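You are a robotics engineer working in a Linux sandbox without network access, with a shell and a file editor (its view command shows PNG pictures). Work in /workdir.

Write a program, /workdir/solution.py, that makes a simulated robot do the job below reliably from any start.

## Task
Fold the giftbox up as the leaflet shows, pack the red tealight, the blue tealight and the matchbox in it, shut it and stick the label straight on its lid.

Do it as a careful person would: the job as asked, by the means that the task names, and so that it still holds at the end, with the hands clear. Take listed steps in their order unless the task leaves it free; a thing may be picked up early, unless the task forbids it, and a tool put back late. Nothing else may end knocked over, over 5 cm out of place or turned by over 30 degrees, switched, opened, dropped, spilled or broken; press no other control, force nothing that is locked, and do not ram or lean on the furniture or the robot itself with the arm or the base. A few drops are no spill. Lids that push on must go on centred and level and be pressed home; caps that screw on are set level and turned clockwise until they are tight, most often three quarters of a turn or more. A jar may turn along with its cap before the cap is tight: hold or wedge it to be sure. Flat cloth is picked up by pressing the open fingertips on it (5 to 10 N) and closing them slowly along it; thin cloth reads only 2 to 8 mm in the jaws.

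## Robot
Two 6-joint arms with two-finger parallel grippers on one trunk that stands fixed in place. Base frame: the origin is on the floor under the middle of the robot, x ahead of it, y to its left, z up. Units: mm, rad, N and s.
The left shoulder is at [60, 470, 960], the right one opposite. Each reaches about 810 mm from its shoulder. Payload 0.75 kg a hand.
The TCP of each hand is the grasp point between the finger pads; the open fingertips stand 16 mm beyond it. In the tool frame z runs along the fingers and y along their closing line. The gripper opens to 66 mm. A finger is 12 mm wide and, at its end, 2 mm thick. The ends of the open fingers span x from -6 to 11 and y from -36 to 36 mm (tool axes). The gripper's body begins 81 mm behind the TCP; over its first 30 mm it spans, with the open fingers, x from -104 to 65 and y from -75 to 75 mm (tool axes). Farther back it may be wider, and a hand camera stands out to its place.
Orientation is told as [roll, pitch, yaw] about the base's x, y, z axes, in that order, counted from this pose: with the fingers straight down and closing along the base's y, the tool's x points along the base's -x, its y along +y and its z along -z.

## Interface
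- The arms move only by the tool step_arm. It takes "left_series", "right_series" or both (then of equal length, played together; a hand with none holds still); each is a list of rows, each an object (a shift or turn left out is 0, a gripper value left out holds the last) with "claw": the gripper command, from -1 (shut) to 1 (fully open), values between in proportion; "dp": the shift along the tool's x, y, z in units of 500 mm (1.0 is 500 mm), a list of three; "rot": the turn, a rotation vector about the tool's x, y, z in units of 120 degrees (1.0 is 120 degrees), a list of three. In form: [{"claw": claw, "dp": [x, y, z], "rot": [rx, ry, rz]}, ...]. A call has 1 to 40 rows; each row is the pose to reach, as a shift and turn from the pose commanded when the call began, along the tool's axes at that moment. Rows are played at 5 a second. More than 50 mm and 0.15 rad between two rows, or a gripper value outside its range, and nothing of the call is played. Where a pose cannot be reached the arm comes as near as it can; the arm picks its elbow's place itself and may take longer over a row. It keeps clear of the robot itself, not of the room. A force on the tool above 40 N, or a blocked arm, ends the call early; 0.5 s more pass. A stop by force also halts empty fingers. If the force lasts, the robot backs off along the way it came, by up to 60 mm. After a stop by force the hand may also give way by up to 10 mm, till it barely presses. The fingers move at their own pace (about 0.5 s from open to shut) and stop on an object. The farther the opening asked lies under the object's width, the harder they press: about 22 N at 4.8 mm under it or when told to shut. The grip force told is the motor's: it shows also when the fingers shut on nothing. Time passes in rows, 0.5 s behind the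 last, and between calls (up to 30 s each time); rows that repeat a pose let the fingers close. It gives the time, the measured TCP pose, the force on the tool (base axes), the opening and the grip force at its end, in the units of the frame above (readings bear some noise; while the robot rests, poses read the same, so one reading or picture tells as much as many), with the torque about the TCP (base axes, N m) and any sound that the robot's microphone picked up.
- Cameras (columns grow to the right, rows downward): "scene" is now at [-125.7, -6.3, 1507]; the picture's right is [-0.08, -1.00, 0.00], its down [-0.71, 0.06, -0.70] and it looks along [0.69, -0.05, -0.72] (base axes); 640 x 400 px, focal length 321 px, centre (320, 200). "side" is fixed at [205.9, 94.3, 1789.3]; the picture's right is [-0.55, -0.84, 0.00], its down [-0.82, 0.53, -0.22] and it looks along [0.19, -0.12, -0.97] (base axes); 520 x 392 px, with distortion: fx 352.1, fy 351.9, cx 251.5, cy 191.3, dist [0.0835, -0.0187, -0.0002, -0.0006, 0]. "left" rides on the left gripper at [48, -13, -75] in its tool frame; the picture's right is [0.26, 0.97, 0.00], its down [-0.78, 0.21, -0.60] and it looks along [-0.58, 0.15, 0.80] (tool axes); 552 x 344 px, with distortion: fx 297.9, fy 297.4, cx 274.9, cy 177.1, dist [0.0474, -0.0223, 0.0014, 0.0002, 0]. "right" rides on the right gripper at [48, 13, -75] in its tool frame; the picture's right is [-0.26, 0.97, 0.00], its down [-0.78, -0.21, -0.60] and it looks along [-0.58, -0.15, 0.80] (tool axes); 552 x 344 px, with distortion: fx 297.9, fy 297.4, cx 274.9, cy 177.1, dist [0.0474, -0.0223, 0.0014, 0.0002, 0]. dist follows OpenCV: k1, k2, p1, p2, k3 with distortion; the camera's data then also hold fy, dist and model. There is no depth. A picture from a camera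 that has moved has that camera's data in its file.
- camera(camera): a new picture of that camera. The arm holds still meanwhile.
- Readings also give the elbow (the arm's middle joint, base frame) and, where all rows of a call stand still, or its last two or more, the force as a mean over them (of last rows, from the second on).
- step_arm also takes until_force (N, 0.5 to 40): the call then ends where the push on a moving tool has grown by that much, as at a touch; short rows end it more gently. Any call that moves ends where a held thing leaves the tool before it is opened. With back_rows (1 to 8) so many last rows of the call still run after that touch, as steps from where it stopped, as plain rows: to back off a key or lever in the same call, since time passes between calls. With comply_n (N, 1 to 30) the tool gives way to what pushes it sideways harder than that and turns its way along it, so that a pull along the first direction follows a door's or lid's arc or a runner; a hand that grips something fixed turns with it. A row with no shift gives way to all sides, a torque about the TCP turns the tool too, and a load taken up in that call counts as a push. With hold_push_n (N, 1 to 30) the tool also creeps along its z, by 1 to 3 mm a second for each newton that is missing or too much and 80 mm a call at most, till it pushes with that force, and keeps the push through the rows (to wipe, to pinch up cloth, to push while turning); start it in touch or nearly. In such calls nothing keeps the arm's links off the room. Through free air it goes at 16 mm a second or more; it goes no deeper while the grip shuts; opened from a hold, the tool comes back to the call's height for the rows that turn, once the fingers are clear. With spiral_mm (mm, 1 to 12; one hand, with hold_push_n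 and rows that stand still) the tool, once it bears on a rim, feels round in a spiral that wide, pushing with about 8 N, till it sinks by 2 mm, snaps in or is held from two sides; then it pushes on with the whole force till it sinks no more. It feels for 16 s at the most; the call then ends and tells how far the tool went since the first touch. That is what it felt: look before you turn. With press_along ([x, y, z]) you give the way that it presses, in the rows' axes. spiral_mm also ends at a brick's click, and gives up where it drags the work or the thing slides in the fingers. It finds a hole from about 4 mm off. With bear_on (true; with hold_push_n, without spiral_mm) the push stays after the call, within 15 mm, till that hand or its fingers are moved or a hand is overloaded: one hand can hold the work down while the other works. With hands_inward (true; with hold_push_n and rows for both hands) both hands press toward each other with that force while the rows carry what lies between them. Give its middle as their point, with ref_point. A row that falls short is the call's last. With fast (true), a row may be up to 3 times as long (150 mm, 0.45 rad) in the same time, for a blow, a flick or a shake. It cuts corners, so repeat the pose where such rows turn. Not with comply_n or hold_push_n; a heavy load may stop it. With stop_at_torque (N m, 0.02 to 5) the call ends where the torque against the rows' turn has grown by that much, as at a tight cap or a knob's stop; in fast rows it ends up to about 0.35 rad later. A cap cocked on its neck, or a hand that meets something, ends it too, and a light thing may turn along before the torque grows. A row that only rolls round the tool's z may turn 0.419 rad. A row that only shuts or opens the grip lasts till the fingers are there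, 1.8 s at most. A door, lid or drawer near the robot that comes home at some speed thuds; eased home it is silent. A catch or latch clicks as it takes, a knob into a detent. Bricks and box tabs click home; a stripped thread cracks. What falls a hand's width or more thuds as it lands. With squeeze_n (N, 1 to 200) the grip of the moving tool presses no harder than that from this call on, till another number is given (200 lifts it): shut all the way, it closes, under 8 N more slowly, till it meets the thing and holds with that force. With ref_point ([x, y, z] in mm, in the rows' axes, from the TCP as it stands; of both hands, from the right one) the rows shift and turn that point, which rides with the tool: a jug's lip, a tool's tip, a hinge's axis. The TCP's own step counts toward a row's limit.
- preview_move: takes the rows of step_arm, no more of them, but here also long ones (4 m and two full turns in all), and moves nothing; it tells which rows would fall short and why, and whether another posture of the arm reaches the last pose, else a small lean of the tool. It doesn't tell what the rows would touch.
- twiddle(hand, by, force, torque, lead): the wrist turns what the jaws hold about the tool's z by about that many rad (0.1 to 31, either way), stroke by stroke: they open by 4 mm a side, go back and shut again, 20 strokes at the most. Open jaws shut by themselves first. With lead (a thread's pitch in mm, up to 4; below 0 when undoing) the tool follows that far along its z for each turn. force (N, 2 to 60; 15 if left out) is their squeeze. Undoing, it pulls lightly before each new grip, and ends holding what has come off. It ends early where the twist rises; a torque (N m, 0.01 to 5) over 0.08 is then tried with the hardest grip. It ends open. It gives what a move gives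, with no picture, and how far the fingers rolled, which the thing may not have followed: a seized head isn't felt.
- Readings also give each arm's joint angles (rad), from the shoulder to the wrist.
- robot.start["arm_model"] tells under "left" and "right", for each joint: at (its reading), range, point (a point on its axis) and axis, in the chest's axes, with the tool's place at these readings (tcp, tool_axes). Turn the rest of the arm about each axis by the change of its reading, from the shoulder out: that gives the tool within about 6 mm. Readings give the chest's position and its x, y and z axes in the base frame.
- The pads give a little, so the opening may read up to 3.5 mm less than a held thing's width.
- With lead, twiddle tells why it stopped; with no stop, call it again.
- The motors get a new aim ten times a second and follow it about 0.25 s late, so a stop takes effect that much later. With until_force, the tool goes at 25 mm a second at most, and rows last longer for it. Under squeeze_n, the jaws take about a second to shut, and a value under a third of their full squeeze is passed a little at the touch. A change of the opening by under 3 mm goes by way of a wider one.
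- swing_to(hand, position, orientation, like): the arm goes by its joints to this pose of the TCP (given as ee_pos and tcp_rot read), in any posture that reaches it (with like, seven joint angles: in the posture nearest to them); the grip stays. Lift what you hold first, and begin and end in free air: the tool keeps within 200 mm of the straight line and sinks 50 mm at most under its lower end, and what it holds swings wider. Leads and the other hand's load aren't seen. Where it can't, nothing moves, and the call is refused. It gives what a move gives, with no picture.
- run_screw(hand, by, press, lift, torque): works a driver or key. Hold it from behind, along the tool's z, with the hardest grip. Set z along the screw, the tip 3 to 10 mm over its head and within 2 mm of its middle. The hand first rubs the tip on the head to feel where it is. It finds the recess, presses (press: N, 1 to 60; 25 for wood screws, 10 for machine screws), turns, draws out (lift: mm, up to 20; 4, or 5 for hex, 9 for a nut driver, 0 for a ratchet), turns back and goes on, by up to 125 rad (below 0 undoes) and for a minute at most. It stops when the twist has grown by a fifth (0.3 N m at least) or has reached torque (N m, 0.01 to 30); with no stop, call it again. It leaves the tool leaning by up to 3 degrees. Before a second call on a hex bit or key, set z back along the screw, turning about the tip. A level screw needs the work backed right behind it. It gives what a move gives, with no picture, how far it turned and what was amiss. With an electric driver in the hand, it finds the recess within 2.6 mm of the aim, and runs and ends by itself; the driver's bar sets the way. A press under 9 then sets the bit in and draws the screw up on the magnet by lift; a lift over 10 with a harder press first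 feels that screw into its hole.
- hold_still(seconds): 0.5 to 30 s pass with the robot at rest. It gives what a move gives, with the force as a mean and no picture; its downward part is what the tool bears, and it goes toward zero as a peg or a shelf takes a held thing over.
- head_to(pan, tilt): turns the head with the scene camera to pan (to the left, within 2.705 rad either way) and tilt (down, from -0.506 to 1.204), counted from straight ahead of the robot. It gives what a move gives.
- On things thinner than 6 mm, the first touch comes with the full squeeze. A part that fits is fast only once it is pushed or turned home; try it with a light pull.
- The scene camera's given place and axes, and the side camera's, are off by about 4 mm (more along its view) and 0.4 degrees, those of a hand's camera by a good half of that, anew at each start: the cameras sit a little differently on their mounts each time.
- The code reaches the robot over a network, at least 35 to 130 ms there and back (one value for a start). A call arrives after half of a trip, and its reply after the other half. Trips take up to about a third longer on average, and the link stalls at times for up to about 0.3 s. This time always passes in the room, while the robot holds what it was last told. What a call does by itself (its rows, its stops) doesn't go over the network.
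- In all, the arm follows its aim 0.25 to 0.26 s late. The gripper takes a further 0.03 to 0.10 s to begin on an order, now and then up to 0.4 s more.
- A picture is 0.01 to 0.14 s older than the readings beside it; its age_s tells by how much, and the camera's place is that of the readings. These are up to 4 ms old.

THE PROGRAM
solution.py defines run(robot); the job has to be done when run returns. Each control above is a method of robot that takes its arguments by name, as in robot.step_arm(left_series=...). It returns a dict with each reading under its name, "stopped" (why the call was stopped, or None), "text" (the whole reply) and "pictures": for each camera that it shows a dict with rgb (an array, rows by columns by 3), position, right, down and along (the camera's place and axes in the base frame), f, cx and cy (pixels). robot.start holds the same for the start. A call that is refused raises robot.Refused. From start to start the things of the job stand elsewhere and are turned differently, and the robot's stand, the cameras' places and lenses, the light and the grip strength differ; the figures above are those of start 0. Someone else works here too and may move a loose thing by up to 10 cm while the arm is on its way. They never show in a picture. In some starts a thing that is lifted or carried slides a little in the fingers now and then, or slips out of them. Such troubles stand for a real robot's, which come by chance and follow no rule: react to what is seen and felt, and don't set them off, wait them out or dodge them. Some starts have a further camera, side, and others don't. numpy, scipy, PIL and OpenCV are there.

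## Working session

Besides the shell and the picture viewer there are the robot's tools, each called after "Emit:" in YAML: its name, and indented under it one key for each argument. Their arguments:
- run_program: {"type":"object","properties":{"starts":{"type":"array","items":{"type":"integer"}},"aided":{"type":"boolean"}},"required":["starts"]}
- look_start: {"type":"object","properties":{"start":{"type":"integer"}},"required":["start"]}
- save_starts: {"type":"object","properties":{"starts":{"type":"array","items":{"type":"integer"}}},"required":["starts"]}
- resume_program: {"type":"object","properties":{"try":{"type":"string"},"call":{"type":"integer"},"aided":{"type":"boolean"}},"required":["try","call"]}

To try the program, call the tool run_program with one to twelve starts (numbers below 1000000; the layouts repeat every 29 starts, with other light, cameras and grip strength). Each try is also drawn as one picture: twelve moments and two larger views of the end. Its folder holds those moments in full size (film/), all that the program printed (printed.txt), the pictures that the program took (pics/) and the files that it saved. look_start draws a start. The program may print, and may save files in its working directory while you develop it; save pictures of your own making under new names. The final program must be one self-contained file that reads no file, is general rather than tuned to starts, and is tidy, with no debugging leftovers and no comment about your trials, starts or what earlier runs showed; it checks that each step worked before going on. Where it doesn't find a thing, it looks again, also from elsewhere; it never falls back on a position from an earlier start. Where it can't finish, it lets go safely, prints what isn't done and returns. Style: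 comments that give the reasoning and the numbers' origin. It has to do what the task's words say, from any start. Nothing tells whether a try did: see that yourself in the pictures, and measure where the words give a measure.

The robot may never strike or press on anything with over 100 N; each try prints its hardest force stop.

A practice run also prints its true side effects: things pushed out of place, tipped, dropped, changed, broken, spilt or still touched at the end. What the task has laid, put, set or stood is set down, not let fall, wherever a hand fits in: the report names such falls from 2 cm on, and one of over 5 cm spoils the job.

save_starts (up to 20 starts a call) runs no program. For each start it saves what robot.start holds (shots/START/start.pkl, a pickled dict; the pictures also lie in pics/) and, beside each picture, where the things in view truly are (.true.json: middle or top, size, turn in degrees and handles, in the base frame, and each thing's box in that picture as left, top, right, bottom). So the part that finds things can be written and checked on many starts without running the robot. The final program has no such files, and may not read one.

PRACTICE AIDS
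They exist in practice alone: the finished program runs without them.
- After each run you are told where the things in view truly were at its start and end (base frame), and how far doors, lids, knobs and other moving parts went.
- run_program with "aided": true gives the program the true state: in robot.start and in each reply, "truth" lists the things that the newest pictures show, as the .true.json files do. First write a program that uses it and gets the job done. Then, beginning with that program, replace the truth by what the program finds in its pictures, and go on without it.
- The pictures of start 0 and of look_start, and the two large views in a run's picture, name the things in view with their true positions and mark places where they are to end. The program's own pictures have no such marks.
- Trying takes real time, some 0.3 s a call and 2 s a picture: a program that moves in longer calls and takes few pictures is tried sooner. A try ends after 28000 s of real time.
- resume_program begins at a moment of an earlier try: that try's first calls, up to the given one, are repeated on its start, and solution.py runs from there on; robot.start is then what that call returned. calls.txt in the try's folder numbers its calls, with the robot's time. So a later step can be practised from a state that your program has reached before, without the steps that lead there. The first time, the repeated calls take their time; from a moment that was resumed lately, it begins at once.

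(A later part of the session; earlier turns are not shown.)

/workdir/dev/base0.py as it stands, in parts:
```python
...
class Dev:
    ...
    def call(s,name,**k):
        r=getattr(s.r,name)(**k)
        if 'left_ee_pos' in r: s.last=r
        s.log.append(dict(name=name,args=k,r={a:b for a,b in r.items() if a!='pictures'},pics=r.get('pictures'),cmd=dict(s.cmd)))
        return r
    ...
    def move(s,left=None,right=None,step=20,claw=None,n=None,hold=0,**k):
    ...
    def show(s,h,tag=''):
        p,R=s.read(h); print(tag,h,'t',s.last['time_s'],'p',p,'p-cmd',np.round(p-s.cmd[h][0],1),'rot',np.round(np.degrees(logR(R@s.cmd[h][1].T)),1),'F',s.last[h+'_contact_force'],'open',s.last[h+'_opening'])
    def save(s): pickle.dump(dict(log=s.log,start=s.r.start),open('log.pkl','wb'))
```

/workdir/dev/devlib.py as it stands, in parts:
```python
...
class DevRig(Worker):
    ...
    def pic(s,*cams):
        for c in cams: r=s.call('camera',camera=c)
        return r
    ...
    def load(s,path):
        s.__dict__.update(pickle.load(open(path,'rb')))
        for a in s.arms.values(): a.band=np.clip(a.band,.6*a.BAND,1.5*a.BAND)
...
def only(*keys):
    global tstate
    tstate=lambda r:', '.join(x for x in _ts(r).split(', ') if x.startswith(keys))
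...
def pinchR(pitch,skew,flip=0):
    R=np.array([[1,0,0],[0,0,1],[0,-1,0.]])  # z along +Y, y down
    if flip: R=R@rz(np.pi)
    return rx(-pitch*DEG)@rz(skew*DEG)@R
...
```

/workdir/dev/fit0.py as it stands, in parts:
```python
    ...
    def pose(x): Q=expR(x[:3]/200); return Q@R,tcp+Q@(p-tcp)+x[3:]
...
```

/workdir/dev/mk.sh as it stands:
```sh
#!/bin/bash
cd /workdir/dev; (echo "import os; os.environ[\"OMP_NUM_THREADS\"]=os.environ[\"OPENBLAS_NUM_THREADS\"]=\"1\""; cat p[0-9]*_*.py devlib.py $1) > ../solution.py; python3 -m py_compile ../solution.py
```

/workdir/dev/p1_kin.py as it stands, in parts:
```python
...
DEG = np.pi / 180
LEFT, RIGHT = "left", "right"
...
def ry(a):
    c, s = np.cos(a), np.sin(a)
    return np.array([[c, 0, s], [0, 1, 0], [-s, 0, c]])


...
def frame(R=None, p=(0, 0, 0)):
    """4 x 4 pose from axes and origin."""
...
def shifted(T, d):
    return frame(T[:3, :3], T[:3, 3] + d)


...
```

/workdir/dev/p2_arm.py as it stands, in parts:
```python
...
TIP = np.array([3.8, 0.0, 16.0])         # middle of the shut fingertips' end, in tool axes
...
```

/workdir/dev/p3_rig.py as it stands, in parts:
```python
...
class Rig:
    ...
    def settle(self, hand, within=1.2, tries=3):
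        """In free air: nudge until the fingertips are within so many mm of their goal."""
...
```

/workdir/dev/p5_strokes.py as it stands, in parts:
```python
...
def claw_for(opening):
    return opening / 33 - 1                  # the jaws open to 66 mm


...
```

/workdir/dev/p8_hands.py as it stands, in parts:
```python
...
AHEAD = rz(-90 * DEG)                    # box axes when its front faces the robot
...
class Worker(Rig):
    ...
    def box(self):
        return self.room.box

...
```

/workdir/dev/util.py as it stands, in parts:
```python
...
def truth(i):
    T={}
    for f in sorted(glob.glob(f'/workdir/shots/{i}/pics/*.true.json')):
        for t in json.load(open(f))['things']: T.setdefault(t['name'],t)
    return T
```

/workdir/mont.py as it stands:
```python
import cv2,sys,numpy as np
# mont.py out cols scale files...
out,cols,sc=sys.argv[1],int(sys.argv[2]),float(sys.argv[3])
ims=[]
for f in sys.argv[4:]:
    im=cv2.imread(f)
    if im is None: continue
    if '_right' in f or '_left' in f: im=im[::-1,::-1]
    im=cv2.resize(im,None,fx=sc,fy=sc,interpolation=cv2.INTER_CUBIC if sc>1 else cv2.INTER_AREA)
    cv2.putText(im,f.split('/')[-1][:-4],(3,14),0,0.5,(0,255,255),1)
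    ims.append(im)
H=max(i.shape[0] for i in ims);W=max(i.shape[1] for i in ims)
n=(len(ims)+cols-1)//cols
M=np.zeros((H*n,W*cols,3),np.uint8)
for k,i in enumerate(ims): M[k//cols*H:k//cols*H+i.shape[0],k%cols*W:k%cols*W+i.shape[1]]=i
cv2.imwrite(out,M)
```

```bash
cd /workdir/dev
cat > e45.py <<'E'
def run(robot):
    g=DevRig(robot); g.load('/workdir/runs/060_start13/state_56.pkl'); only('zz')
    off=g.box.place[:2]-[386.4,-19]
    L=frame(AHEAD,(441+off[0],-324+off[1],823)); a=g.arms[RIGHT]
    def K(y,z,o,p=4,k=-35,x=0,f=(0,0,0)):
        R=pinchR(p,k); return (L@frame(R,np.array([x,y,z])-R@TIP),claw_for(o),L[:3,:3]@np.array(f,float))
    def st(tag):
        g.show(tag,L,[RIGHT]); t=g.truth['label']; print('      ',t['centre'],t['foot_top_z'],t['tilt'],g.truth.get('label feeder',{}).get('centre'))
    y=-12
    g.move({RIGHT:[K(y,0,14)]*3},speed=20); g.settle(RIGHT,.6)
    for o in(1.5,1,.6,.3,.1):
        g.move({RIGHT:[K(y,0,o)]*8},speed=20); st('pinch %.1f'%o)
        g.move({RIGHT:[K(y-3,1,o)]*4},speed=10); st('pull')
        g.move({RIGHT:[K(y,0,6)]*4})
    g.move({RIGHT:[K(y,0,0)]*8}); g.move({RIGHT:[K(y-3,2,0)]*4}); g.call('hold_still',seconds=30); st('long')
    d=a.pose[:3,:3].T@[-.3,0,1]*140/500
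    g.call('step_arm',right_series=[{'dp':d.tolist(),'claw':-1}]*4,fast=True); st('yank'); g.pic('left','right')
E
./mk.sh e45.py
```

```text
(no output)
```

Emit:
resume_program:
  try: "060_start13"
  call: 56
  aided: true

```text
start 13: the program ran to its end; ended at 152 s after 25 calls; force stops 1, the hardest at 40 N; side effects: giftbox label feed tipped; giftbox label is still touched; giftbox label feed is still touched; picture: runs/063_start13/film.png
truly, at the start (base frame, mm): giftbox middle [386.0, -19.0, 749.0], turned -90.0 degrees; red tealight middle [321.0, 325.0, 759.0], turned -3.0 degrees; giftbox inside top [390.0, -19.0, 750.0], turned -90.0 degrees; blue tealight middle [585.0, 296.0, 759.0], turned 100.0 degrees; matchbox middle [468.0, 309.0, 756.0], turned -104.0 degrees; label middle [441.0, -324.0, 823.0], turned -90.0 degrees; giftbox front wall middle [317.0, -19.0, 749.0], turned to 0.0 degrees (shut 90.0, open 0.0); giftbox right front ear middle [319.0, -152.0, 749.0], turned to -0.0 degrees (shut 90.0, open 0.0); giftbox right outer wall middle [387.0, -159.0, 749.0], turned to 0.0 degrees (shut 90.0, open 0.0); giftbox left inner wall middle [386.0, 171.0, 749.0], turned to -0.0 degrees (shut 90.0, open 0.0); giftbox right wall top middle [387.0, -185.0, 749.0], turned to -0.0 degrees (shut 90.0, open 0.0); giftbox left wall top middle [386.0, 146.0, 749.0], turned to -0.0 degrees (shut 90.0, open 0.0); giftbox right inner wall middle [387.0, -210.0, 749.0], turned to -0.0 degrees (shut 90.0, open 0.0); giftbox left outer wall middle [386.0, 120.0, 749.0], turned to 0.0 degrees (shut 90.0, open 0.0); giftbox back wall middle [456.0, -19.0, 749.0], turned to -0.0 degrees (shut 90.0, open 0.0); giftbox right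 back ear middle [454.0, -152.0, 749.0], turned to 0.0 degrees (shut 90.0, open 0.0)
truly, at the end (base frame, mm): giftbox middle [386.0, -19.0, 749.0], turned -90.0 degrees; red tealight middle [321.0, 325.0, 759.0], turned -3.0 degrees; giftbox inside top [390.0, -19.0, 750.0], turned -90.0 degrees; blue tealight middle [585.0, 296.0, 759.0], turned 100.0 degrees; matchbox middle [468.0, 309.0, 756.0], turned -104.0 degrees; label middle [385.0, -329.0, 873.0], turned -91.0 degrees; label feeder middle [363.0, -332.0, 816.0], turned -91.0 degrees; giftbox right outer wall middle [386.0, -159.0, 749.0], turned to -0.0 degrees (shut 90.0, open 0.0); giftbox right wall top middle [386.0, -185.0, 749.0], turned to 0.0 degrees (shut 90.0, open 0.0); giftbox right back ear middle [454.0, -152.0, 749.0], turned to 0.0 degrees (shut 90.0, open 0.0); giftbox right inner wall middle [386.0, -210.0, 749.0], turned to 0.0 degrees (shut 90.0, open 0.0); giftbox right front ear middle [318.0, -152.0, 749.0], turned to -0.0 degrees (shut 90.0, open 0.0); giftbox right lid wing middle [525.0, -144.0, 749.0], turned to 0.0 degrees (shut 90.0, open 0.0); giftbox back wall middle [456.0, -19.0, 749.0], turned to -0.0 degrees (shut 90.0, open 0.0); green project board middle [451.0, -19.0, 744.0], turned -90.0 degrees; giftbox front wall middle [317.0, -19.0, 749.0], turned to 0.0 degrees (shut 90.0, open 0.0)
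truly, parts that move: giftbox front wall turns from 90 (shut) to 0 (open) degrees: 0 at the start, 0 to 0 on the way, 0 at the end; giftbox right front ear turns from 90 (shut) to 0 (open) degrees: -0 at the start, -0 to -0 on the way, -0 at the end; giftbox right outer wall turns from 90 (shut) to 0 (open) degrees: 0 at the start, 0 to 0 on the way, -0 at the end; giftbox left inner wall turns from 90 (shut) to 0 (open) degrees: -0 at the start, -0 to -0 on the way, -0 at the end; giftbox right wall top turns from 90 (shut) to 0 (open) degrees: -0 at the start, -0 to -0 on the way, 0 at the end; giftbox left wall top turns from 90 (shut) to 0 (open) degrees: -0 at the start, -0 to -0 on the way, -0 at the end; giftbox right inner wall turns from 90 (shut) to 0 (open) degrees: -0 at the start, -0 to -0 on the way, 0 at the end; giftbox left outer wall turns from 90 (shut) to 0 (open) degrees: 0 at the start, 0 to 0 on the way, 0 at the end
61 pinch 1.5 t92 r[  0.8 -12.6   0.3] e[ 0.8 -0.6  0.3] F[-1  1  0] o2.1/0  | 
       [441.0, -324.0, 824.0] [823.0, 825.0] 0 [493.0, -324.0, 785.0]
62 pull t95 r[  0.7 -16.2   1.7] e[ 0.7 -1.2  0.7] F[-2  3 -3] o2.1/5  | 
       [440.0, -324.0, 826.0] [823.0, 828.0] 0 [492.0, -324.0, 785.0]
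64 pinch 1.0 t98 r[ -0.2 -12.1   0. ] e[-0.2 -0.1  0. ] F[ 1 -4  2] o0.2/32  | 
       [440.0, -324.0, 824.0] [823.0, 825.0] 0 [492.0, -324.0, 785.0]
65 pull t100 r[ -0.1 -12.5   0.1] e[-0.1  2.5 -0.9] F[ -5  10 -11] o0.2/31  | 
       [440.0, -324.0, 824.0] [823.0, 825.0] 0 [492.0, -324.0, 785.0]
67 pinch 0.6 t103 r[ -1.3 -12.2  -0. ] e[-1.3 -0.2 -0. ] F[ 0 -2  1] o0.4/33  | 
       [440.0, -324.0, 824.0] [823.0, 825.0] 0 [492.0, -324.0, 785.0]
68 pull t105 r[ -1.4 -12.5   0.1] e[-1.4  2.5 -0.9] F[ -5   8 -10] o0.4/33  | 
       [440.0, -325.0, 824.0] [823.0, 825.0] 0 [492.0, -324.0, 785.0]
70 pinch 0.3 t108 r[  2.1 -12.1   0.1] e[ 2.1 -0.1  0.1] F[ 4 -2  4] o0.0/33  | 
       [440.0, -325.0, 824.0] [823.0, 825.0] 0 [492.0, -324.0, 785.0]
71 pull t110 r[  2.2 -12.3   0.2] e[ 2.2  2.7 -0.8] F[ -4   9 -10] o0.0/33  | 
       [440.0, -325.0, 824.0] [823.0, 825.0] 0 [492.0, -324.0, 785.0]
73 pinch 0.1 t114 r[ -0.1 -12.6  -0.1] e[-0.1 -0.6 -0.1] F[ 1 -3  3] o0.2/32  | 
       [439.0, -325.0, 824.0] [823.0, 825.0] 0 [491.0, -324.0, 785.0]
74 pull t115 r[ -0.2 -12.9   0. ] e[-0.2  2.1 -1. ] F[ -6   8 -10] o0.2/33  | 
       [439.0, -325.0, 824.0] [823.0, 825.0] 0 [491.0, -324.0, 785.0]
78 long t151 r[  2.2 -14.9   0.1] e[ 2.2  0.1 -1.9] F[-2  6 -9] o0.2/33  | 
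       [438.0, -325.0, 824.0] [823.0, 825.0] 0 [490.0, -324.0, 785.0]
   STOP 79 stopped in row 2 (left hand): the force on the tool passed its limit at 40 N (the readings are from after the 
79 yank t152 r[  6.3 -52.5  60.2] e[  6.3 -37.5  58.2] F[ 0 -8 -2] o0.0/34  | 
       [384.0, -329.0, 873.0] [840.0, 907.0] 81 [363.0, -332.0, 816.0]
```

```bash
cd /workdir/dev
cat > e46.py <<'E'
def run(robot):
    g=DevRig(robot); g.load('/workdir/runs/060_start13/state_56.pkl'); only('zz')
    off=g.box.place[:2]-[386.4,-19]
    L=frame(AHEAD,(441+off[0],-324+off[1],823)); a=g.arms[RIGHT]
    def K(y,z,o,p=4,k=-35,x=0,r=0,f=(0,0,0)):
        R=ry(r*DEG)@pinchR(p,k); return (L@frame(R,np.array([x,y,z])-R@TIP),claw_for(o),L[:3,:3]@np.array(f,float))
    def st(tag):
        g.show(tag,L,[RIGHT]); t=g.truth['label']; print('      ',t['centre'],t['foot_top_z'],t['tilt'],g.truth.get('label feeder',{}).get('centre'))
        return abs(g.truth['label']['centre'][0]-g.truth['label feeder']['centre'][0]+52)>1.5
    def trial(tag,y,x=0,r=0,p=4):
        g.move({RIGHT:[K(y,0,20,x=x,r=r,p=p)]*2},speed=60); g.settle(RIGHT,1)
        g.move({RIGHT:[K(y,0,o,x=x,r=r,p=p) for o in(10,6,3,0,0,0,0,0,0,0)]},speed=20); st('pinch '+tag)
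        g.move({RIGHT:[K(y-4,3,0,x=x,r=r,p=p)]*5},speed=10); free=st('pull')
        if free: print('FREE'); g.move({RIGHT:[K(y-30,10,0,x=x,r=r,p=p)]*5},speed=20); st('pull'); g.pic('left','right'); g.save(); raise SystemExit
        g.move({RIGHT:[K(y,0,0,x=x,r=r,p=p)]*2+[K(y,0,20,x=x,r=r,p=p)]*4})
    trial('roll -20',-14,r=-20); trial('roll 12',-13,r=12,p=15)
    trial('between',-14,x=12.5); trial('between',-14,x=-12.5); trial('right',-13,x=27); trial('left',-13,x=-27)
    # two tiles folded up together
    g.move({RIGHT:[K(-18,0,20,x=12.5,k=-20)]*2},speed=60); g.move({RIGHT:[K(-18,0,o,x=12.5,k=-20) for o in(10,6,3,0,0,0,0,0,0,0)]},speed=20)
    for p in(30,60,90):
        r=7.7; g.move({RIGHT:[K(-10.3-r*np.cos(q*DEG),r*np.sin(q*DEG),0,p=q+4,x=12.5,k=-20) for q in np.linspace(p-30,p,5)]},speed=40); st('fold %d'%p)
    g.move({RIGHT:[K(-10.3,16,0,p=94,x=12.5,k=-20)]*6},speed=40); st('pull'); g.pic('left')
E
./mk.sh e46.py
```

```text
(no output)
```

Emit:
resume_program:
  try: "060_start13"
  call: 56
  aided: true

```text
start 13: the program ran to its end; ended at 116 s after 16 calls; force stops 2, the hardest at 41 N; side effects: giftbox label is still touched; picture: runs/064_start13/film.png
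truly, at the start (base frame, mm): giftbox middle [386.0, -19.0, 749.0], turned -90.0 degrees; red tealight middle [321.0, 325.0, 759.0], turned -3.0 degrees; giftbox inside top [390.0, -19.0, 750.0], turned -90.0 degrees; blue tealight middle [585.0, 296.0, 759.0], turned 100.0 degrees; matchbox middle [468.0, 309.0, 756.0], turned -104.0 degrees; label middle [441.0, -324.0, 823.0], turned -90.0 degrees; giftbox front wall middle [317.0, -19.0, 749.0], turned to 0.0 degrees (shut 90.0, open 0.0); giftbox right front ear middle [319.0, -152.0, 749.0], turned to -0.0 degrees (shut 90.0, open 0.0); giftbox right outer wall middle [387.0, -159.0, 749.0], turned to 0.0 degrees (shut 90.0, open 0.0); giftbox left inner wall middle [386.0, 171.0, 749.0], turned to -0.0 degrees (shut 90.0, open 0.0); giftbox right wall top middle [387.0, -185.0, 749.0], turned to -0.0 degrees (shut 90.0, open 0.0); giftbox left wall top middle [386.0, 146.0, 749.0], turned to -0.0 degrees (shut 90.0, open 0.0); giftbox right inner wall middle [387.0, -210.0, 749.0], turned to -0.0 degrees (shut 90.0, open 0.0); giftbox left outer wall middle [386.0, 120.0, 749.0], turned to 0.0 degrees (shut 90.0, open 0.0); giftbox back wall middle [456.0, -19.0, 749.0], turned to -0.0 degrees (shut 90.0, open 0.0); giftbox right back ear middle [454.0, -152.0, 749.0], turned to 0.0 degrees (shut 90.0, open 0.0)
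truly, at the end (base frame, mm): giftbox middle [387.0, -19.0, 749.0], turned -90.0 degrees; red tealight middle [321.0, 325.0, 759.0], turned -3.0 degrees; giftbox inside top [391.0, -19.0, 750.0], turned -90.0 degrees; blue tealight middle [585.0, 296.0, 759.0], turned 100.0 degrees; matchbox middle [468.0, 309.0, 756.0], turned -104.0 degrees; label middle [405.0, -341.0, 829.0], turned -94.0 degrees; label feeder middle [493.0, -324.0, 785.0], turned -90.0 degrees; giftbox right inner wall middle [387.0, -210.0, 749.0], turned to 0.0 degrees (shut 90.0, open 0.0); giftbox right outer wall middle [387.0, -159.0, 749.0], turned to -0.0 degrees (shut 90.0, open 0.0); giftbox right wall top middle [387.0, -185.0, 749.0], turned to 0.0 degrees (shut 90.0, open 0.0); giftbox right back ear middle [455.0, -152.0, 749.0], turned to 0.0 degrees (shut 90.0, open 0.0); giftbox right front ear middle [319.0, -152.0, 749.0], turned to -0.0 degrees (shut 90.0, open 0.0); giftbox right lid wing middle [526.0, -144.0, 749.0], turned to 0.0 degrees (shut 90.0, open 0.0); giftbox back wall middle [456.0, -19.0, 749.0], turned to -0.0 degrees (shut 90.0, open 0.0); giftbox front wall middle [317.0, -19.0, 749.0], turned to 0.0 degrees (shut 90.0, open 0.0); green project board middle [452.0, -19.0, 744.0], turned -90.0 degrees
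truly, parts that move: giftbox front wall turns from 90 (shut) to 0 (open) degrees: 0 at the start, 0 to 0 on the way, 0 at the end; giftbox right front ear turns from 90 (shut) to 0 (open) degrees: -0 at the start, -0 to -0 on the way, -0 at the end; giftbox right outer wall turns from 90 (shut) to 0 (open) degrees: 0 at the start, 0 to 0 on the way, -0 at the end; giftbox left inner wall turns from 90 (shut) to 0 (open) degrees: -0 at the start, -0 to -0 on the way, -0 at the end; giftbox right wall top turns from 90 (shut) to 0 (open) degrees: -0 at the start, -0 to -0 on the way, 0 at the end; giftbox left wall top turns from 90 (shut) to 0 (open) degrees: -0 at the start, -0 to -0 on the way, -0 at the end; giftbox right inner wall turns from 90 (shut) to 0 (open) degrees: -0 at the start, -0 to -0 on the way, 0 at the end; giftbox left outer wall turns from 90 (shut) to 0 (open) degrees: 0 at the start, 0 to 0 on the way, 0 at the end
   STOP 57 stopped in row 7 (right hand): the force on the tool passed its limit at 40 N (the readings are from after the
60 pinch roll -20 t93 r[-21.6 -17.5  22.4] e[-21.6  -3.5  22.4] F[ -7 -10  34] o0.0/24  | 
       [441.0, -324.0, 833.0] [823.0, 844.0] 0 [493.0, -324.0, 785.0]
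61 pull t95 r[-18.3 -17.7  20.4] e[-18.3   0.3  17.4] F[-8  2 12] o0.0/25  | 
       [441.0, -324.0, 833.0] [823.0, 844.0] 0 [493.0, -324.0, 785.0]
   STOP 62 stopped in row 3 (right hand): the force on the tool passed its limit at 41 N (the readings are from after the
68 pinch roll 12 t111 r[ -9.3 -17.3  -1.1] e[-9.3 -4.3 -1.1] F[-4 -3 -5] o3.1/4  | 
       [441.0, -324.0, 825.0] [823.0, 827.0] 0 [493.0, -324.0, 785.0]
69 pull t113 r[ -7.5 -20.7  -1. ] e[-7.5 -3.7 -4. ] F[ -8   2 -13] o0.3/33  | 
       [430.0, -328.0, 827.0] [798.0, 857.0] 50 [493.0, -324.0, 785.0]
FREE
70 pull t116 r[  4.8 -45.5   0.1] e[ 4.8 -2.5 -9.9] F[ -6   6 -18] o0.3/34  | 
       [405.0, -341.0, 829.0] [800.0, 858.0] 50 [493.0, -324.0, 785.0]
SAVED state 72
```

```bash
cd /workdir; cat runs/064_start13/calls.txt | tail -20 | cut -c1-250; ls runs/064_start13/pics runs/064_start13/film; python3 mont.py pics/a.png 2 1.4 $(ls runs/064_start13/pics/*left.png | tail -1) $(ls runs/064_start13/pics/*right.png | tail -1)
```

```text
53 83.4 s step_arm
54 85.2 s step_arm
55 85.2 s camera
56 85.3 s camera
57 87.4 s step_arm
58 88.2 s swing_to
59 89.2 s step_arm
60 93.4 s step_arm
61 95.4 s step_arm
62 96.8 s step_arm
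63 99.7 s step_arm
64 100.5 s swing_to
65 101.5 s step_arm
66 102.5 s step_arm
67 103.5 s step_arm
68 110.8 s step_arm
69 112.8 s step_arm
70 115.6 s step_arm
71 115.7 s camera
72 115.8 s camera
runs/064_start13/film:
00_85s.png
01_85s.png
02_93s.png
03_93s.png
04_93s.png
05_100s.png
06_100s.png
07_111s.png
08_111s.png
09_111s.png
10_116s.png
11_116s.png

runs/064_start13/pics:
070_right.json
070_right.png
088_left.json
088_left.png
089_right.json
089_right.png
```

View /workdir/pics/a.png

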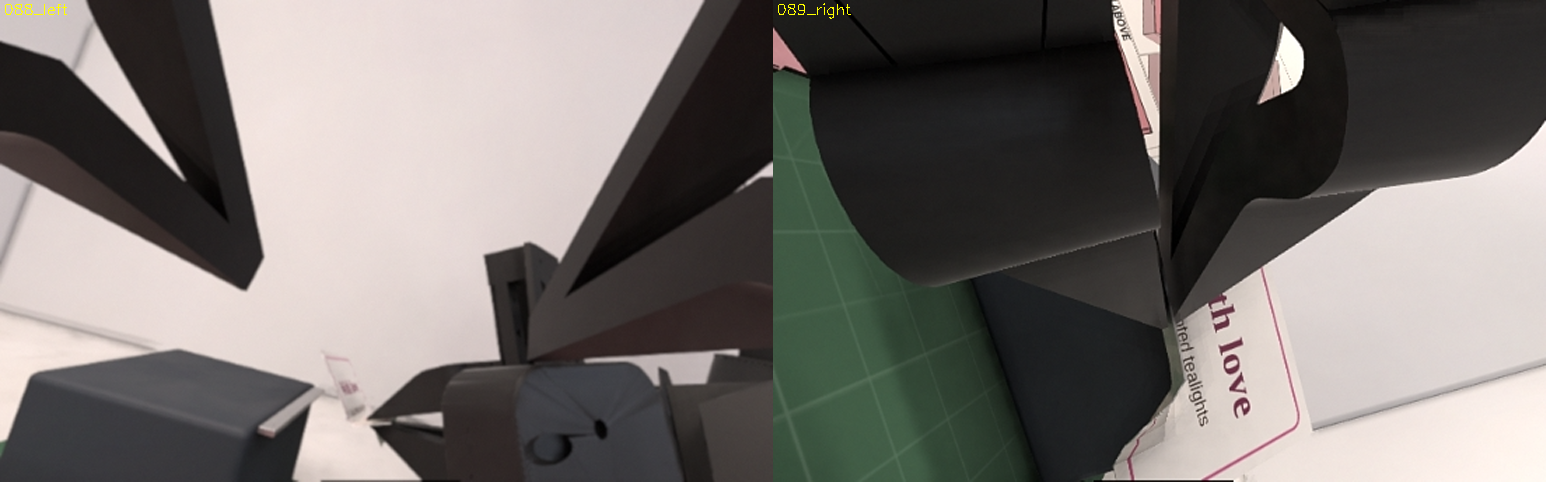

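View /workdir/runs/064_start13/film.png

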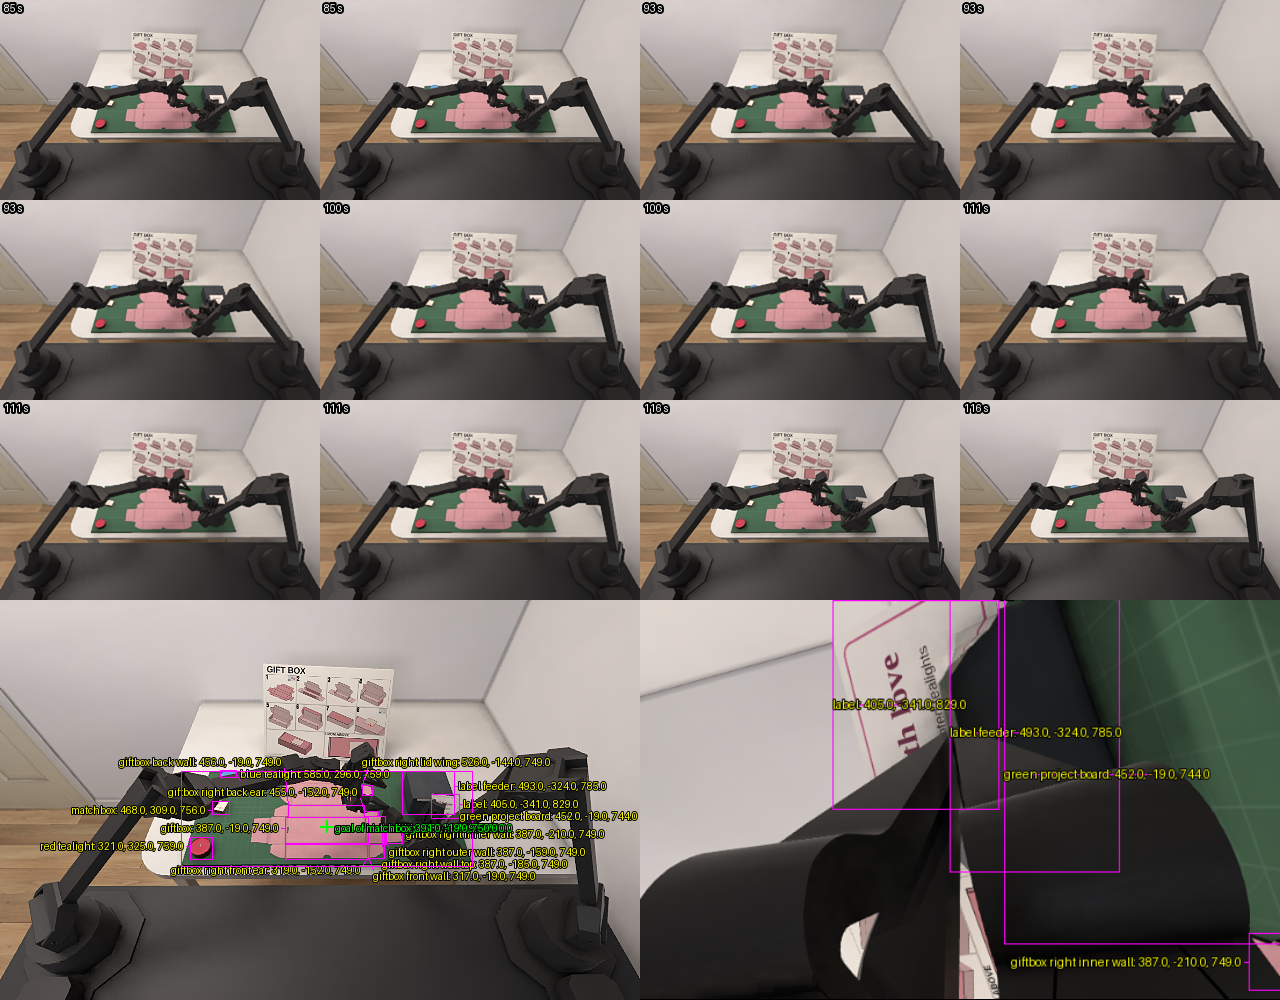

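```bash
cd /workdir/dev; cat > e47.py <<'E'
def run(robot):
    g=DevRig(robot); g.load('/workdir/runs/060_start13/state_56.pkl'); only('zz')
    off=g.box.place[:2]-[386.4,-19]
    L=frame(AHEAD,(441+off[0],-324+off[1],823)); a=g.arms[RIGHT]
    def K(y,z,o,p=4,k=-35,x=0,r=0,f=(0,0,0)):
        R=ry(r*DEG)@pinchR(p,k); return (L@frame(R,np.array([x,y,z])-R@TIP),claw_for(o),L[:3,:3]@np.array(f,float))
    def st(tag):
        g.show(tag,L,[RIGHT]); t=g.truth['label']; print('      ',t['centre'],t['foot_top_z'],t['tilt'],g.truth.get('label feeder',{}).get('centre'))
        return abs(g.truth['label']['centre'][0]-g.truth['label feeder']['centre'][0]+52)>1.5
    def trial(tag,y,x=0,r=0,p=8):
        g.move({RIGHT:[K(y,0,20,x=x,r=r,p=p)]*2},speed=60); g.settle(RIGHT,1)
        g.move({RIGHT:[K(y,0,o,x=x,r=r,p=p) for o in(10,5,0,0,0,0,0,0,0)]},speed=20); st('pinch '+tag)
        g.move({RIGHT:[K(y-4,2,0,x=x,r=r,p=p)]*5},speed=10); free=st('pull')
        if free: print('FREE'); g.move({RIGHT:[K(y-30,10,0,x=x,r=r,p=p)]*5},speed=20); st('pull'); g.pic('left','right'); g.save(); raise SystemExit
        g.move({RIGHT:[K(y,0,0,x=x,r=r,p=p)]*2+[K(y,0,20,x=x,r=r,p=p)]*4})
    trial('between',-15,x=-12.5); trial('between',-15,x=12.5); trial('left',-14,x=-27); trial('between',-17,x=-9)
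    trial('roll 6',-14,r=6,p=12); trial('roll 12',-14,r=12,p=15); trial('roll 12 between',-17,x=-9,r=12,p=15)
E
./mk.sh e47.py
```

```text
(no output)
```

Emit:
resume_program:
  try: "060_start13"
  call: 56
  aided: true

```text
start 13: the program ran to its end; ended at 154 s after 43 calls; force stops 0; side effects: none; picture: runs/065_start13/film.png
truly, at the start (base frame, mm): giftbox middle [386.0, -19.0, 749.0], turned -90.0 degrees; red tealight middle [321.0, 325.0, 759.0], turned -3.0 degrees; giftbox inside top [390.0, -19.0, 750.0], turned -90.0 degrees; blue tealight middle [585.0, 296.0, 759.0], turned 100.0 degrees; matchbox middle [468.0, 309.0, 756.0], turned -104.0 degrees; label middle [441.0, -324.0, 823.0], turned -90.0 degrees; giftbox front wall middle [317.0, -19.0, 749.0], turned to 0.0 degrees (shut 90.0, open 0.0); giftbox right front ear middle [319.0, -152.0, 749.0], turned to -0.0 degrees (shut 90.0, open 0.0); giftbox right outer wall middle [387.0, -159.0, 749.0], turned to 0.0 degrees (shut 90.0, open 0.0); giftbox left inner wall middle [386.0, 171.0, 749.0], turned to -0.0 degrees (shut 90.0, open 0.0); giftbox right wall top middle [387.0, -185.0, 749.0], turned to -0.0 degrees (shut 90.0, open 0.0); giftbox left wall top middle [386.0, 146.0, 749.0], turned to -0.0 degrees (shut 90.0, open 0.0); giftbox right inner wall middle [387.0, -210.0, 749.0], turned to -0.0 degrees (shut 90.0, open 0.0); giftbox left outer wall middle [386.0, 120.0, 749.0], turned to 0.0 degrees (shut 90.0, open 0.0); giftbox back wall middle [456.0, -19.0, 749.0], turned to -0.0 degrees (shut 90.0, open 0.0); giftbox right back ear middle [454.0, -152.0, 749.0], turned to 0.0 degrees (shut 90.0, open 0.0)
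truly, at the end (base frame, mm): giftbox middle [386.0, -19.0, 749.0], turned -90.0 degrees; red tealight middle [321.0, 325.0, 759.0], turned -3.0 degrees; giftbox inside top [390.0, -19.0, 750.0], turned -90.0 degrees; blue tealight middle [585.0, 296.0, 759.0], turned 100.0 degrees; matchbox middle [468.0, 309.0, 756.0], turned -104.0 degrees; label middle [439.0, -325.0, 823.0], turned -89.0 degrees; label feeder middle [491.0, -325.0, 785.0], turned -89.0 degrees; giftbox right outer wall middle [386.0, -159.0, 749.0], turned to -0.0 degrees (shut 90.0, open 0.0); giftbox right wall top middle [386.0, -185.0, 749.0], turned to 0.0 degrees (shut 90.0, open 0.0); giftbox right back ear middle [454.0, -152.0, 749.0], turned to 0.0 degrees (shut 90.0, open 0.0); giftbox right inner wall middle [386.0, -210.0, 749.0], turned to 0.0 degrees (shut 90.0, open 0.0); giftbox right front ear middle [319.0, -152.0, 749.0], turned to -0.0 degrees (shut 90.0, open 0.0); giftbox right lid wing middle [526.0, -144.0, 749.0], turned to 0.0 degrees (shut 90.0, open 0.0); giftbox back wall middle [456.0, -19.0, 749.0], turned to -0.0 degrees (shut 90.0, open 0.0); green project board middle [451.0, -19.0, 744.0], turned -90.0 degrees; giftbox front wall middle [317.0, -19.0, 749.0], turned to 0.0 degrees (shut 90.0, open 0.0)
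truly, parts that move: giftbox front wall turns from 90 (shut) to 0 (open) degrees: 0 at the start, 0 to 0 on the way, 0 at the end; giftbox right front ear turns from 90 (shut) to 0 (open) degrees: -0 at the start, -0 to -0 on the way, -0 at the end; giftbox right outer wall turns from 90 (shut) to 0 (open) degrees: 0 at the start, 0 to 0 on the way, -0 at the end; giftbox left inner wall turns from 90 (shut) to 0 (open) degrees: -0 at the start, -0 to -0 on the way, -0 at the end; giftbox right wall top turns from 90 (shut) to 0 (open) degrees: -0 at the start, -0 to -0 on the way, 0 at the end; giftbox left wall top turns from 90 (shut) to 0 (open) degrees: -0 at the start, -0 to -0 on the way, -0 at the end; giftbox right inner wall turns from 90 (shut) to 0 (open) degrees: -0 at the start, -0 to -0 on the way, 0 at the end; giftbox left outer wall turns from 90 (shut) to 0 (open) degrees: 0 at the start, 0 to 0 on the way, 0 at the end
61 pinch between t92 r[ -7.7 -14.7   0.6] e[4.8 0.3 0.6] F[5 1 0] o0.0/33  | 
       [441.0, -324.0, 825.0] [823.0, 827.0] 0 [493.0, -324.0, 785.0]
62 pull t94 r[ -7.2 -15.1   0.7] e[ 5.3  3.9 -1.3] F[-4 12 -5] o0.0/33  | 
       [441.0, -325.0, 825.0] [823.0, 827.0] 0 [493.0, -324.0, 785.0]
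66 pinch between t101 r[ 12.1 -14.6   0.6] e[-0.4  0.4  0.6] F[-1  1  1] o0.1/32  | 
       [441.0, -325.0, 825.0] [823.0, 826.0] 0 [493.0, -324.0, 785.0]
67 pull t103 r[ 12.  -14.9   0.7] e[-0.5  4.1 -1.3] F[ -5  11 -12] o0.1/33  | 
       [441.0, -325.0, 825.0] [823.0, 827.0] 0 [493.0, -324.0, 785.0]
73 pinch left t112 r[-11.8 -11.3  -0. ] e[15.2  2.7 -0. ] F[7 0 0] o0.5/33  | 
       [441.0, -325.0, 825.0] [823.0, 827.0] 0 [492.0, -324.0, 785.0]
74 pull t114 r[-11.6 -11.5   0.2] e[15.4  6.5 -1.8] F[ 0 13 -4] o0.5/33  | 
       [440.0, -325.0, 825.0] [823.0, 827.0] 0 [492.0, -324.0, 785.0]
80 pinch between t122 r[ -6.4 -16.    0.7] e[2.6 1.  0.7] F[0 0 0] o0.1/34  | 
       [440.0, -325.0, 825.0] [823.0, 827.0] 0 [492.0, -324.0, 785.0]
81 pull t124 r[ -6.1 -16.4   0.9] e[ 2.9  4.6 -1.1] F[-5 13 -5] o0.1/33  | 
       [440.0, -325.0, 825.0] [823.0, 827.0] 0 [492.0, -325.0, 785.0]
85 pinch roll 6 t131 r[  0.5 -13.5   0.1] e[0.5 0.5 0.1] F[-1  2  0] o1.0/33  | 
       [440.0, -325.0, 826.0] [823.0, 829.0] 0 [492.0, -325.0, 785.0]
86 pull t133 r[  0.7 -14.    0.3] e[ 0.7  4.  -1.7] F[ -4  12 -11] o0.9/33  | 
       [440.0, -325.0, 826.0] [823.0, 830.0] 0 [492.0, -325.0, 785.0]
90 pinch roll 12 t140 r[  0.7 -13.9   0.1] e[0.7 0.1 0.1] F[ 1 -1  3] o2.4/33  | 
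       [440.0, -325.0, 827.0] [823.0, 832.0] 0 [492.0, -325.0, 785.0]
91 pull t142 r[  0.5 -14.4   0.5] e[ 0.5  3.6 -1.5] F[ -4  12 -11] o2.5/33  | 
       [440.0, -325.0, 827.0] [823.0, 832.0] 0 [492.0, -325.0, 785.0]
97 pinch roll 12 between t150 r[ -3.9 -15.2   0.4] e[5.1 1.8 0.4] F[ 5 -2  2] o1.8/33  | 
       [440.0, -325.0, 827.0] [823.0, 832.0] 0 [492.0, -325.0, 785.0]
98 pull t152 r[ -3.6 -15.6   0.8] e[ 5.4  5.4 -1.2] F[ -3  14 -12] o1.8/33  | 
       [440.0, -326.0, 827.0] [823.0, 832.0] 0 [491.0, -325.0, 785.0]
```

```bash
cd /workdir/dev; cat > e48.py <<'E'
def run(robot):
    g=DevRig(robot); g.load('/workdir/runs/060_start13/state_56.pkl'); only('zz')
    off=g.box.place[:2]-[386.4,-19]
    L=frame(AHEAD,(441+off[0],-324+off[1],823)); a=g.arms[RIGHT]
    g.move({LEFT:[shifted(g.arms[LEFT].goal,[10,70,10])]})
    def K(y,z,o,p=4,k=-35,x=0,r=0,f=(0,0,0)):
        R=ry(r*DEG)@pinchR(p,k); return (L@frame(R,np.array([x,y,z])-R@TIP),claw_for(o),L[:3,:3]@np.array(f,float))
    def st(tag):
        g.show(tag,L,[RIGHT]); t=g.truth['label']; print('      ',t['centre'],t['foot_top_z'],t['tilt'],g.truth.get('label feeder',{}).get('centre'))
        if abs(g.truth['label']['centre'][0]-g.truth['label feeder']['centre'][0]+52)>1.5 or t['tilt']>3: print('FREE'); g.pic('left','right'); g.save(); raise SystemExit
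    def trial(tag,y,x=0,r=0,p=8):
        g.move({RIGHT:[K(y,0,20,x=x,r=r,p=p)]*2},speed=60); g.settle(RIGHT,1)
        g.move({RIGHT:[K(y,0,o,x=x,r=r,p=p) for o in(10,5,0,0,0,0,0,0,0)]},speed=20); st('pinch '+tag)
        g.move({RIGHT:[K(y-4,2,0,x=x,r=r,p=p)]*5},speed=10); st('pull')
        g.move({RIGHT:[K(y,0,0,x=x,r=r,p=p)]*2+[K(y,0,20,x=x,r=r,p=p)]*4})
    trial('left between',-15,x=-12.5); trial('left',-14,x=-25); trial('right',-14,x=25)
    # slide while touching lightly
    g.move({RIGHT:[K(-13,0,20,r=12,p=15)]*2},speed=60); g.settle(RIGHT,1)
    g.move({RIGHT:[K(-13,0,o,r=12,p=15) for o in(10,5,1.6,1.6,1.6,1.6,1.6)]}); st('light')
    g.move({RIGHT:[K(-20,0,1.6,r=12,p=15)]*3},speed=10); st('slide')
    g.move({RIGHT:[K(-20,0,0,r=12,p=15)]*6+[K(-24,0,0,r=12,p=15)]*4},speed=10); st('shut')
    g.move({RIGHT:[K(-20,0,20,r=12,p=15)]*4})
    # bend up, straighten in the same pinch
    g.move({RIGHT:[K(-18,0,20)]*2},speed=60); g.move({RIGHT:[K(-18,0,o) for o in(10,5,0,0,0,0,0,0,0)]},speed=20)
    r=7.7; F=lambda q:K(-10.3-r*np.cos(q*DEG),r*np.sin(q*DEG),0,p=q+4)
    for q0,q1 in((0,45),(45,0),(0,90),(90,45),(45,0)):
        g.move({RIGHT:[F(q) for q in np.linspace(q0,q1,7)]},speed=60); st('fold %d'%q1)
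    g.move({RIGHT:[K(-22,1,0)]*5},speed=10); st('pull')
    g.move({RIGHT:[K(-18,0,20)]*6}); st('open'); trial('again',-17)
E
./mk.sh e48.py
```

```text
(no output)
```

Emit:
resume_program:
  try: "060_start13"
  call: 56
  aided: true

```text
start 13: the program ran to its end; ended at 166 s after 36 calls; force stops 0; side effects: none; picture: runs/066_start13/film.png
truly, at the start (base frame, mm): giftbox middle [386.0, -19.0, 749.0], turned -90.0 degrees; red tealight middle [321.0, 325.0, 759.0], turned -3.0 degrees; giftbox inside top [390.0, -19.0, 750.0], turned -90.0 degrees; blue tealight middle [585.0, 296.0, 759.0], turned 100.0 degrees; matchbox middle [468.0, 309.0, 756.0], turned -104.0 degrees; label middle [441.0, -324.0, 823.0], turned -90.0 degrees; giftbox front wall middle [317.0, -19.0, 749.0], turned to 0.0 degrees (shut 90.0, open 0.0); giftbox right front ear middle [319.0, -152.0, 749.0], turned to -0.0 degrees (shut 90.0, open 0.0); giftbox right outer wall middle [387.0, -159.0, 749.0], turned to 0.0 degrees (shut 90.0, open 0.0); giftbox left inner wall middle [386.0, 171.0, 749.0], turned to -0.0 degrees (shut 90.0, open 0.0); giftbox right wall top middle [387.0, -185.0, 749.0], turned to -0.0 degrees (shut 90.0, open 0.0); giftbox left wall top middle [386.0, 146.0, 749.0], turned to -0.0 degrees (shut 90.0, open 0.0); giftbox right inner wall middle [387.0, -210.0, 749.0], turned to -0.0 degrees (shut 90.0, open 0.0); giftbox left outer wall middle [386.0, 120.0, 749.0], turned to 0.0 degrees (shut 90.0, open 0.0); giftbox back wall middle [456.0, -19.0, 749.0], turned to -0.0 degrees (shut 90.0, open 0.0); giftbox right back ear middle [454.0, -152.0, 749.0], turned to 0.0 degrees (shut 90.0, open 0.0)
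truly, at the end (base frame, mm): giftbox middle [386.0, -19.0, 749.0], turned -90.0 degrees; red tealight middle [321.0, 325.0, 759.0], turned -3.0 degrees; giftbox inside top [390.0, -19.0, 750.0], turned -90.0 degrees; blue tealight middle [585.0, 296.0, 759.0], turned 100.0 degrees; matchbox middle [468.0, 309.0, 756.0], turned -104.0 degrees; label middle [437.0, -325.0, 824.0], turned -89.0 degrees; label feeder middle [489.0, -324.0, 785.0], turned -89.0 degrees; giftbox right inner wall middle [386.0, -210.0, 749.0], turned to 0.0 degrees (shut 90.0, open 0.0); giftbox back wall middle [456.0, -19.0, 749.0], turned to -0.0 degrees (shut 90.0, open 0.0); giftbox right wall top middle [386.0, -185.0, 749.0], turned to 0.0 degrees (shut 90.0, open 0.0); green project board middle [451.0, -19.0, 744.0], turned -90.0 degrees; giftbox right back ear middle [454.0, -152.0, 749.0], turned to 0.0 degrees (shut 90.0, open 0.0); giftbox right outer wall middle [386.0, -159.0, 749.0], turned to -0.0 degrees (shut 90.0, open 0.0); giftbox front wall middle [317.0, -19.0, 749.0], turned to 0.0 degrees (shut 90.0, open 0.0); giftbox lid middle [524.0, -19.0, 749.0], turned to 0.0 degrees (shut 90.0, open 0.0); giftbox right lid wing middle [526.0, -144.0, 749.0], turned to 0.0 degrees (shut 90.0, open 0.0)
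truly, parts that move: giftbox front wall turns from 90 (shut) to 0 (open) degrees: 0 at the start, 0 to 0 on the way, 0 at the end; giftbox right front ear turns from 90 (shut) to 0 (open) degrees: -0 at the start, -0 to -0 on the way, -0 at the end; giftbox right outer wall turns from 90 (shut) to 0 (open) degrees: 0 at the start, 0 to 0 on the way, -0 at the end; giftbox left inner wall turns from 90 (shut) to 0 (open) degrees: -0 at the start, -0 to -0 on the way, -0 at the end; giftbox right wall top turns from 90 (shut) to 0 (open) degrees: -0 at the start, -0 to -0 on the way, 0 at the end; giftbox left wall top turns from 90 (shut) to 0 (open) degrees: -0 at the start, -0 to -0 on the way, -0 at the end; giftbox right inner wall turns from 90 (shut) to 0 (open) degrees: -0 at the start, -0 to -0 on the way, 0 at the end; giftbox left outer wall turns from 90 (shut) to 0 (open) degrees: 0 at the start, 0 to 0 on the way, 0 at the end
-11.6 -15.5   1. ] e[ 0.9  3.5 -1. ] F[-5  9 -5] o0.2/33  | 
       [441.0, -324.0, 825.0] [823.0, 827.0] 0 [493.0, -324.0, 785.0]
64 pinch left t99 r[-25.1 -14.2   0.6] e[-0.1 -0.2  0.6] F[-1  1  0] o0.0/30  | 
       [441.0, -324.0, 825.0] [823.0, 827.0] 0 [493.0, -324.0, 785.0]
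65 pull t101 r[-25.  -14.4   0.9] e[-0.   3.6 -1.1] F[-5 10 -5] o0.0/30  | 
       [441.0, -324.0, 825.0] [823.0, 827.0] 0 [493.0, -324.0, 785.0]
69 pinch right t108 r[ 24.7 -13.8   0.2] e[-0.3  0.2  0.2] F[ 0 -2  0] o0.0/31  | 
       [441.0, -324.0, 825.0] [823.0, 826.0] 0 [493.0, -324.0, 785.0]
70 pull t110 r[ 24.7 -14.4   0.6] e[-0.3  3.6 -1.4] F[ -5  13 -10] o0.0/32  | 
       [441.0, -324.0, 825.0] [823.0, 827.0] 0 [493.0, -324.0, 785.0]
74 light t117 r[ -0.2 -13.3   0.5] e[-0.2 -0.3  0.5] F[-3  2 -2] o2.6/7  | 
       [440.0, -324.0, 827.0] [823.0, 832.0] 0 [492.0, -324.0, 785.0]
75 slide t119 r[  0.  -14.1   0.8] e[0.  5.9 0.8] F[-4 12 -4] o3.1/10  | 
       [440.0, -324.0, 827.0] [823.0, 832.0] 0 [492.0, -324.0, 785.0]
76 shut t122 r[  1.1 -16.4   0.8] e[1.1 7.6 0.8] F[-4 15 -5] o2.3/33  | 
       [438.0, -325.0, 827.0] [823.0, 832.0] 0 [490.0, -324.0, 785.0]
80 fold 45 t132 r[ -0.7 -16.7   4.1] e[-0.7 -1.  -1.3] F[ 2 -2 -6] o0.1/32  | 
       [438.0, -325.0, 831.0] [823.0, 840.0] 0 [490.0, -324.0, 785.0]
81 fold 0 t137 r[ -0.9 -18.    0.2] e[-0.9 -0.   0.2] F[ 3 -4  4] o0.1/31  | 
       [438.0, -325.0, 824.0] [823.0, 825.0] 0 [490.0, -324.0, 785.0]
82 fold 90 t144 r[ -1.2 -12.3   5.9] e[-1.2 -2.  -1.8] F[ 2 -6 -3] o0.1/32  | 
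       [438.0, -325.0, 834.0] [823.0, 845.0] 0 [490.0, -324.0, 785.0]
83 fold 45 t148 r[ -1.  -16.8   4.1] e[-1.  -1.  -1.4] F[-2  2 -1] o0.1/31  | 
       [438.0, -325.0, 831.0] [823.0, 840.0] 0 [490.0, -324.0, 785.0]
84 fold 0 t152 r[ -1.  -17.7   0.2] e[-1.   0.3  0.2] F[ 3 -3  4] o0.1/32  | 
       [438.0, -325.0, 824.0] [823.0, 825.0] 0 [490.0, -324.0, 785.0]
85 pull t154 r[ -1.  -18.1   0.4] e[-1.   3.9 -0.6] F[ -6  10 -11] o0.1/31  | 
       [438.0, -325.0, 824.0] [823.0, 826.0] 0 [490.0, -324.0, 785.0]
86 open t156 r[ -0.8 -17.3  -0. ] e[-0.8  0.7 -0. ] F[ 2 -2  3] o20.3/0  | 
       [438.0, -325.0, 824.0] [823.0, 824.0] 0 [490.0, -324.0, 785.0]
90 pinch again t162 r[ -2.1 -16.3   0.1] e[-2.1  0.7  0.1] F[3 0 2] o0.2/33  | 
       [437.0, -325.0, 825.0] [823.0, 827.0] 0 [489.0, -324.0, 785.0]
91 pull t164 r[ -1.7 -17.1   0.5] e[-1.7  3.9 -1.5] F[ -6  12 -13] o0.2/33  | 
       [437.0, -325.0, 825.0] [823.0, 827.0] 0 [489.0, -324.0, 785.0]
```

```bash
cd /workdir/dev; cat > e49.py <<'E'
def run(robot):
    g=DevRig(robot); g.load('/workdir/runs/060_start13/state_56.pkl'); only('zz')
    off=g.box.place[:2]-[386.4,-19]
    L=frame(AHEAD,(441+off[0],-324+off[1],823)); a=g.arms[RIGHT]
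    g.move({LEFT:[shifted(g.arms[LEFT].goal,[10,70,10])]})
    def K(y,z,o,p=4,k=-35,x=0,r=0,f=(0,0,0)):
        R=ry(r*DEG)@pinchR(p,k); return (L@frame(R,np.array([x,y,z])-R@TIP),claw_for(o),L[:3,:3]@np.array(f,float))
    def st(tag):
        g.show(tag,L,[RIGHT]); t=g.truth['label']; print('      ',t['centre'],t['foot_top_z'],t['tilt'],g.truth.get('label feeder',{}).get('centre'))
        if abs(g.truth['label']['centre'][0]-g.truth['label feeder']['centre'][0]+52)>1.5 or t['tilt']>3: print('FREE'); g.pic('left','right'); g.save(); raise SystemExit
    def trial(tag,y,z,pulls,x=0,r=0,p=8):
        g.move({RIGHT:[K(y,z,20,x=x,r=r,p=p)]*2},speed=60); g.settle(RIGHT,1)
        g.move({RIGHT:[K(y,z,o,x=x,r=r,p=p) for o in(10,5,0,0,0,0,0,0,0)]},speed=20); st('pinch '+tag)
        for dy,dz in pulls: g.move({RIGHT:[K(y+dy,z+dz,0,x=x,r=r,p=p)]*4},speed=10); st('pull %d %d'%(dy,dz))
        g.move({RIGHT:[K(y,z,0,x=x,r=r,p=p)]*2+[K(y,z,20,x=x,r=r,p=p)]*4})
    trial('level',-15,0,((0,-3),(0,-6),(-4,-4),(-4,-8)))
    trial('low',-17,-3,((-4,0),(-4,-4)),p=15)
    trial('copy',-17.3,-1.1,((-4,0),(-4,3)),p=15,r=12,x=-9.3)
    # pinch the raised tile, then straighten it
    r=7.7; F=lambda q,o=0:K(-10.3-r*np.cos(q*DEG),r*np.sin(q*DEG),o,p=q+4)
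    g.move({RIGHT:[K(-18,0,20)]*2},speed=60); g.move({RIGHT:[K(-18,0,o) for o in(10,5,0,0,0,0,0,0,0)]},speed=20)
    g.move({RIGHT:[F(q) for q in np.linspace(0,60,7)]+[F(60,8)]*5},speed=60); st('up, open')
    g.move({RIGHT:[F(60)]*7+[F(q) for q in np.linspace(60,0,7)]},speed=60); st('down')
    g.move({RIGHT:[K(-22,1,0)]*5},speed=10); st('pull')
E
./mk.sh e49.py
```

```text
(no output)
```

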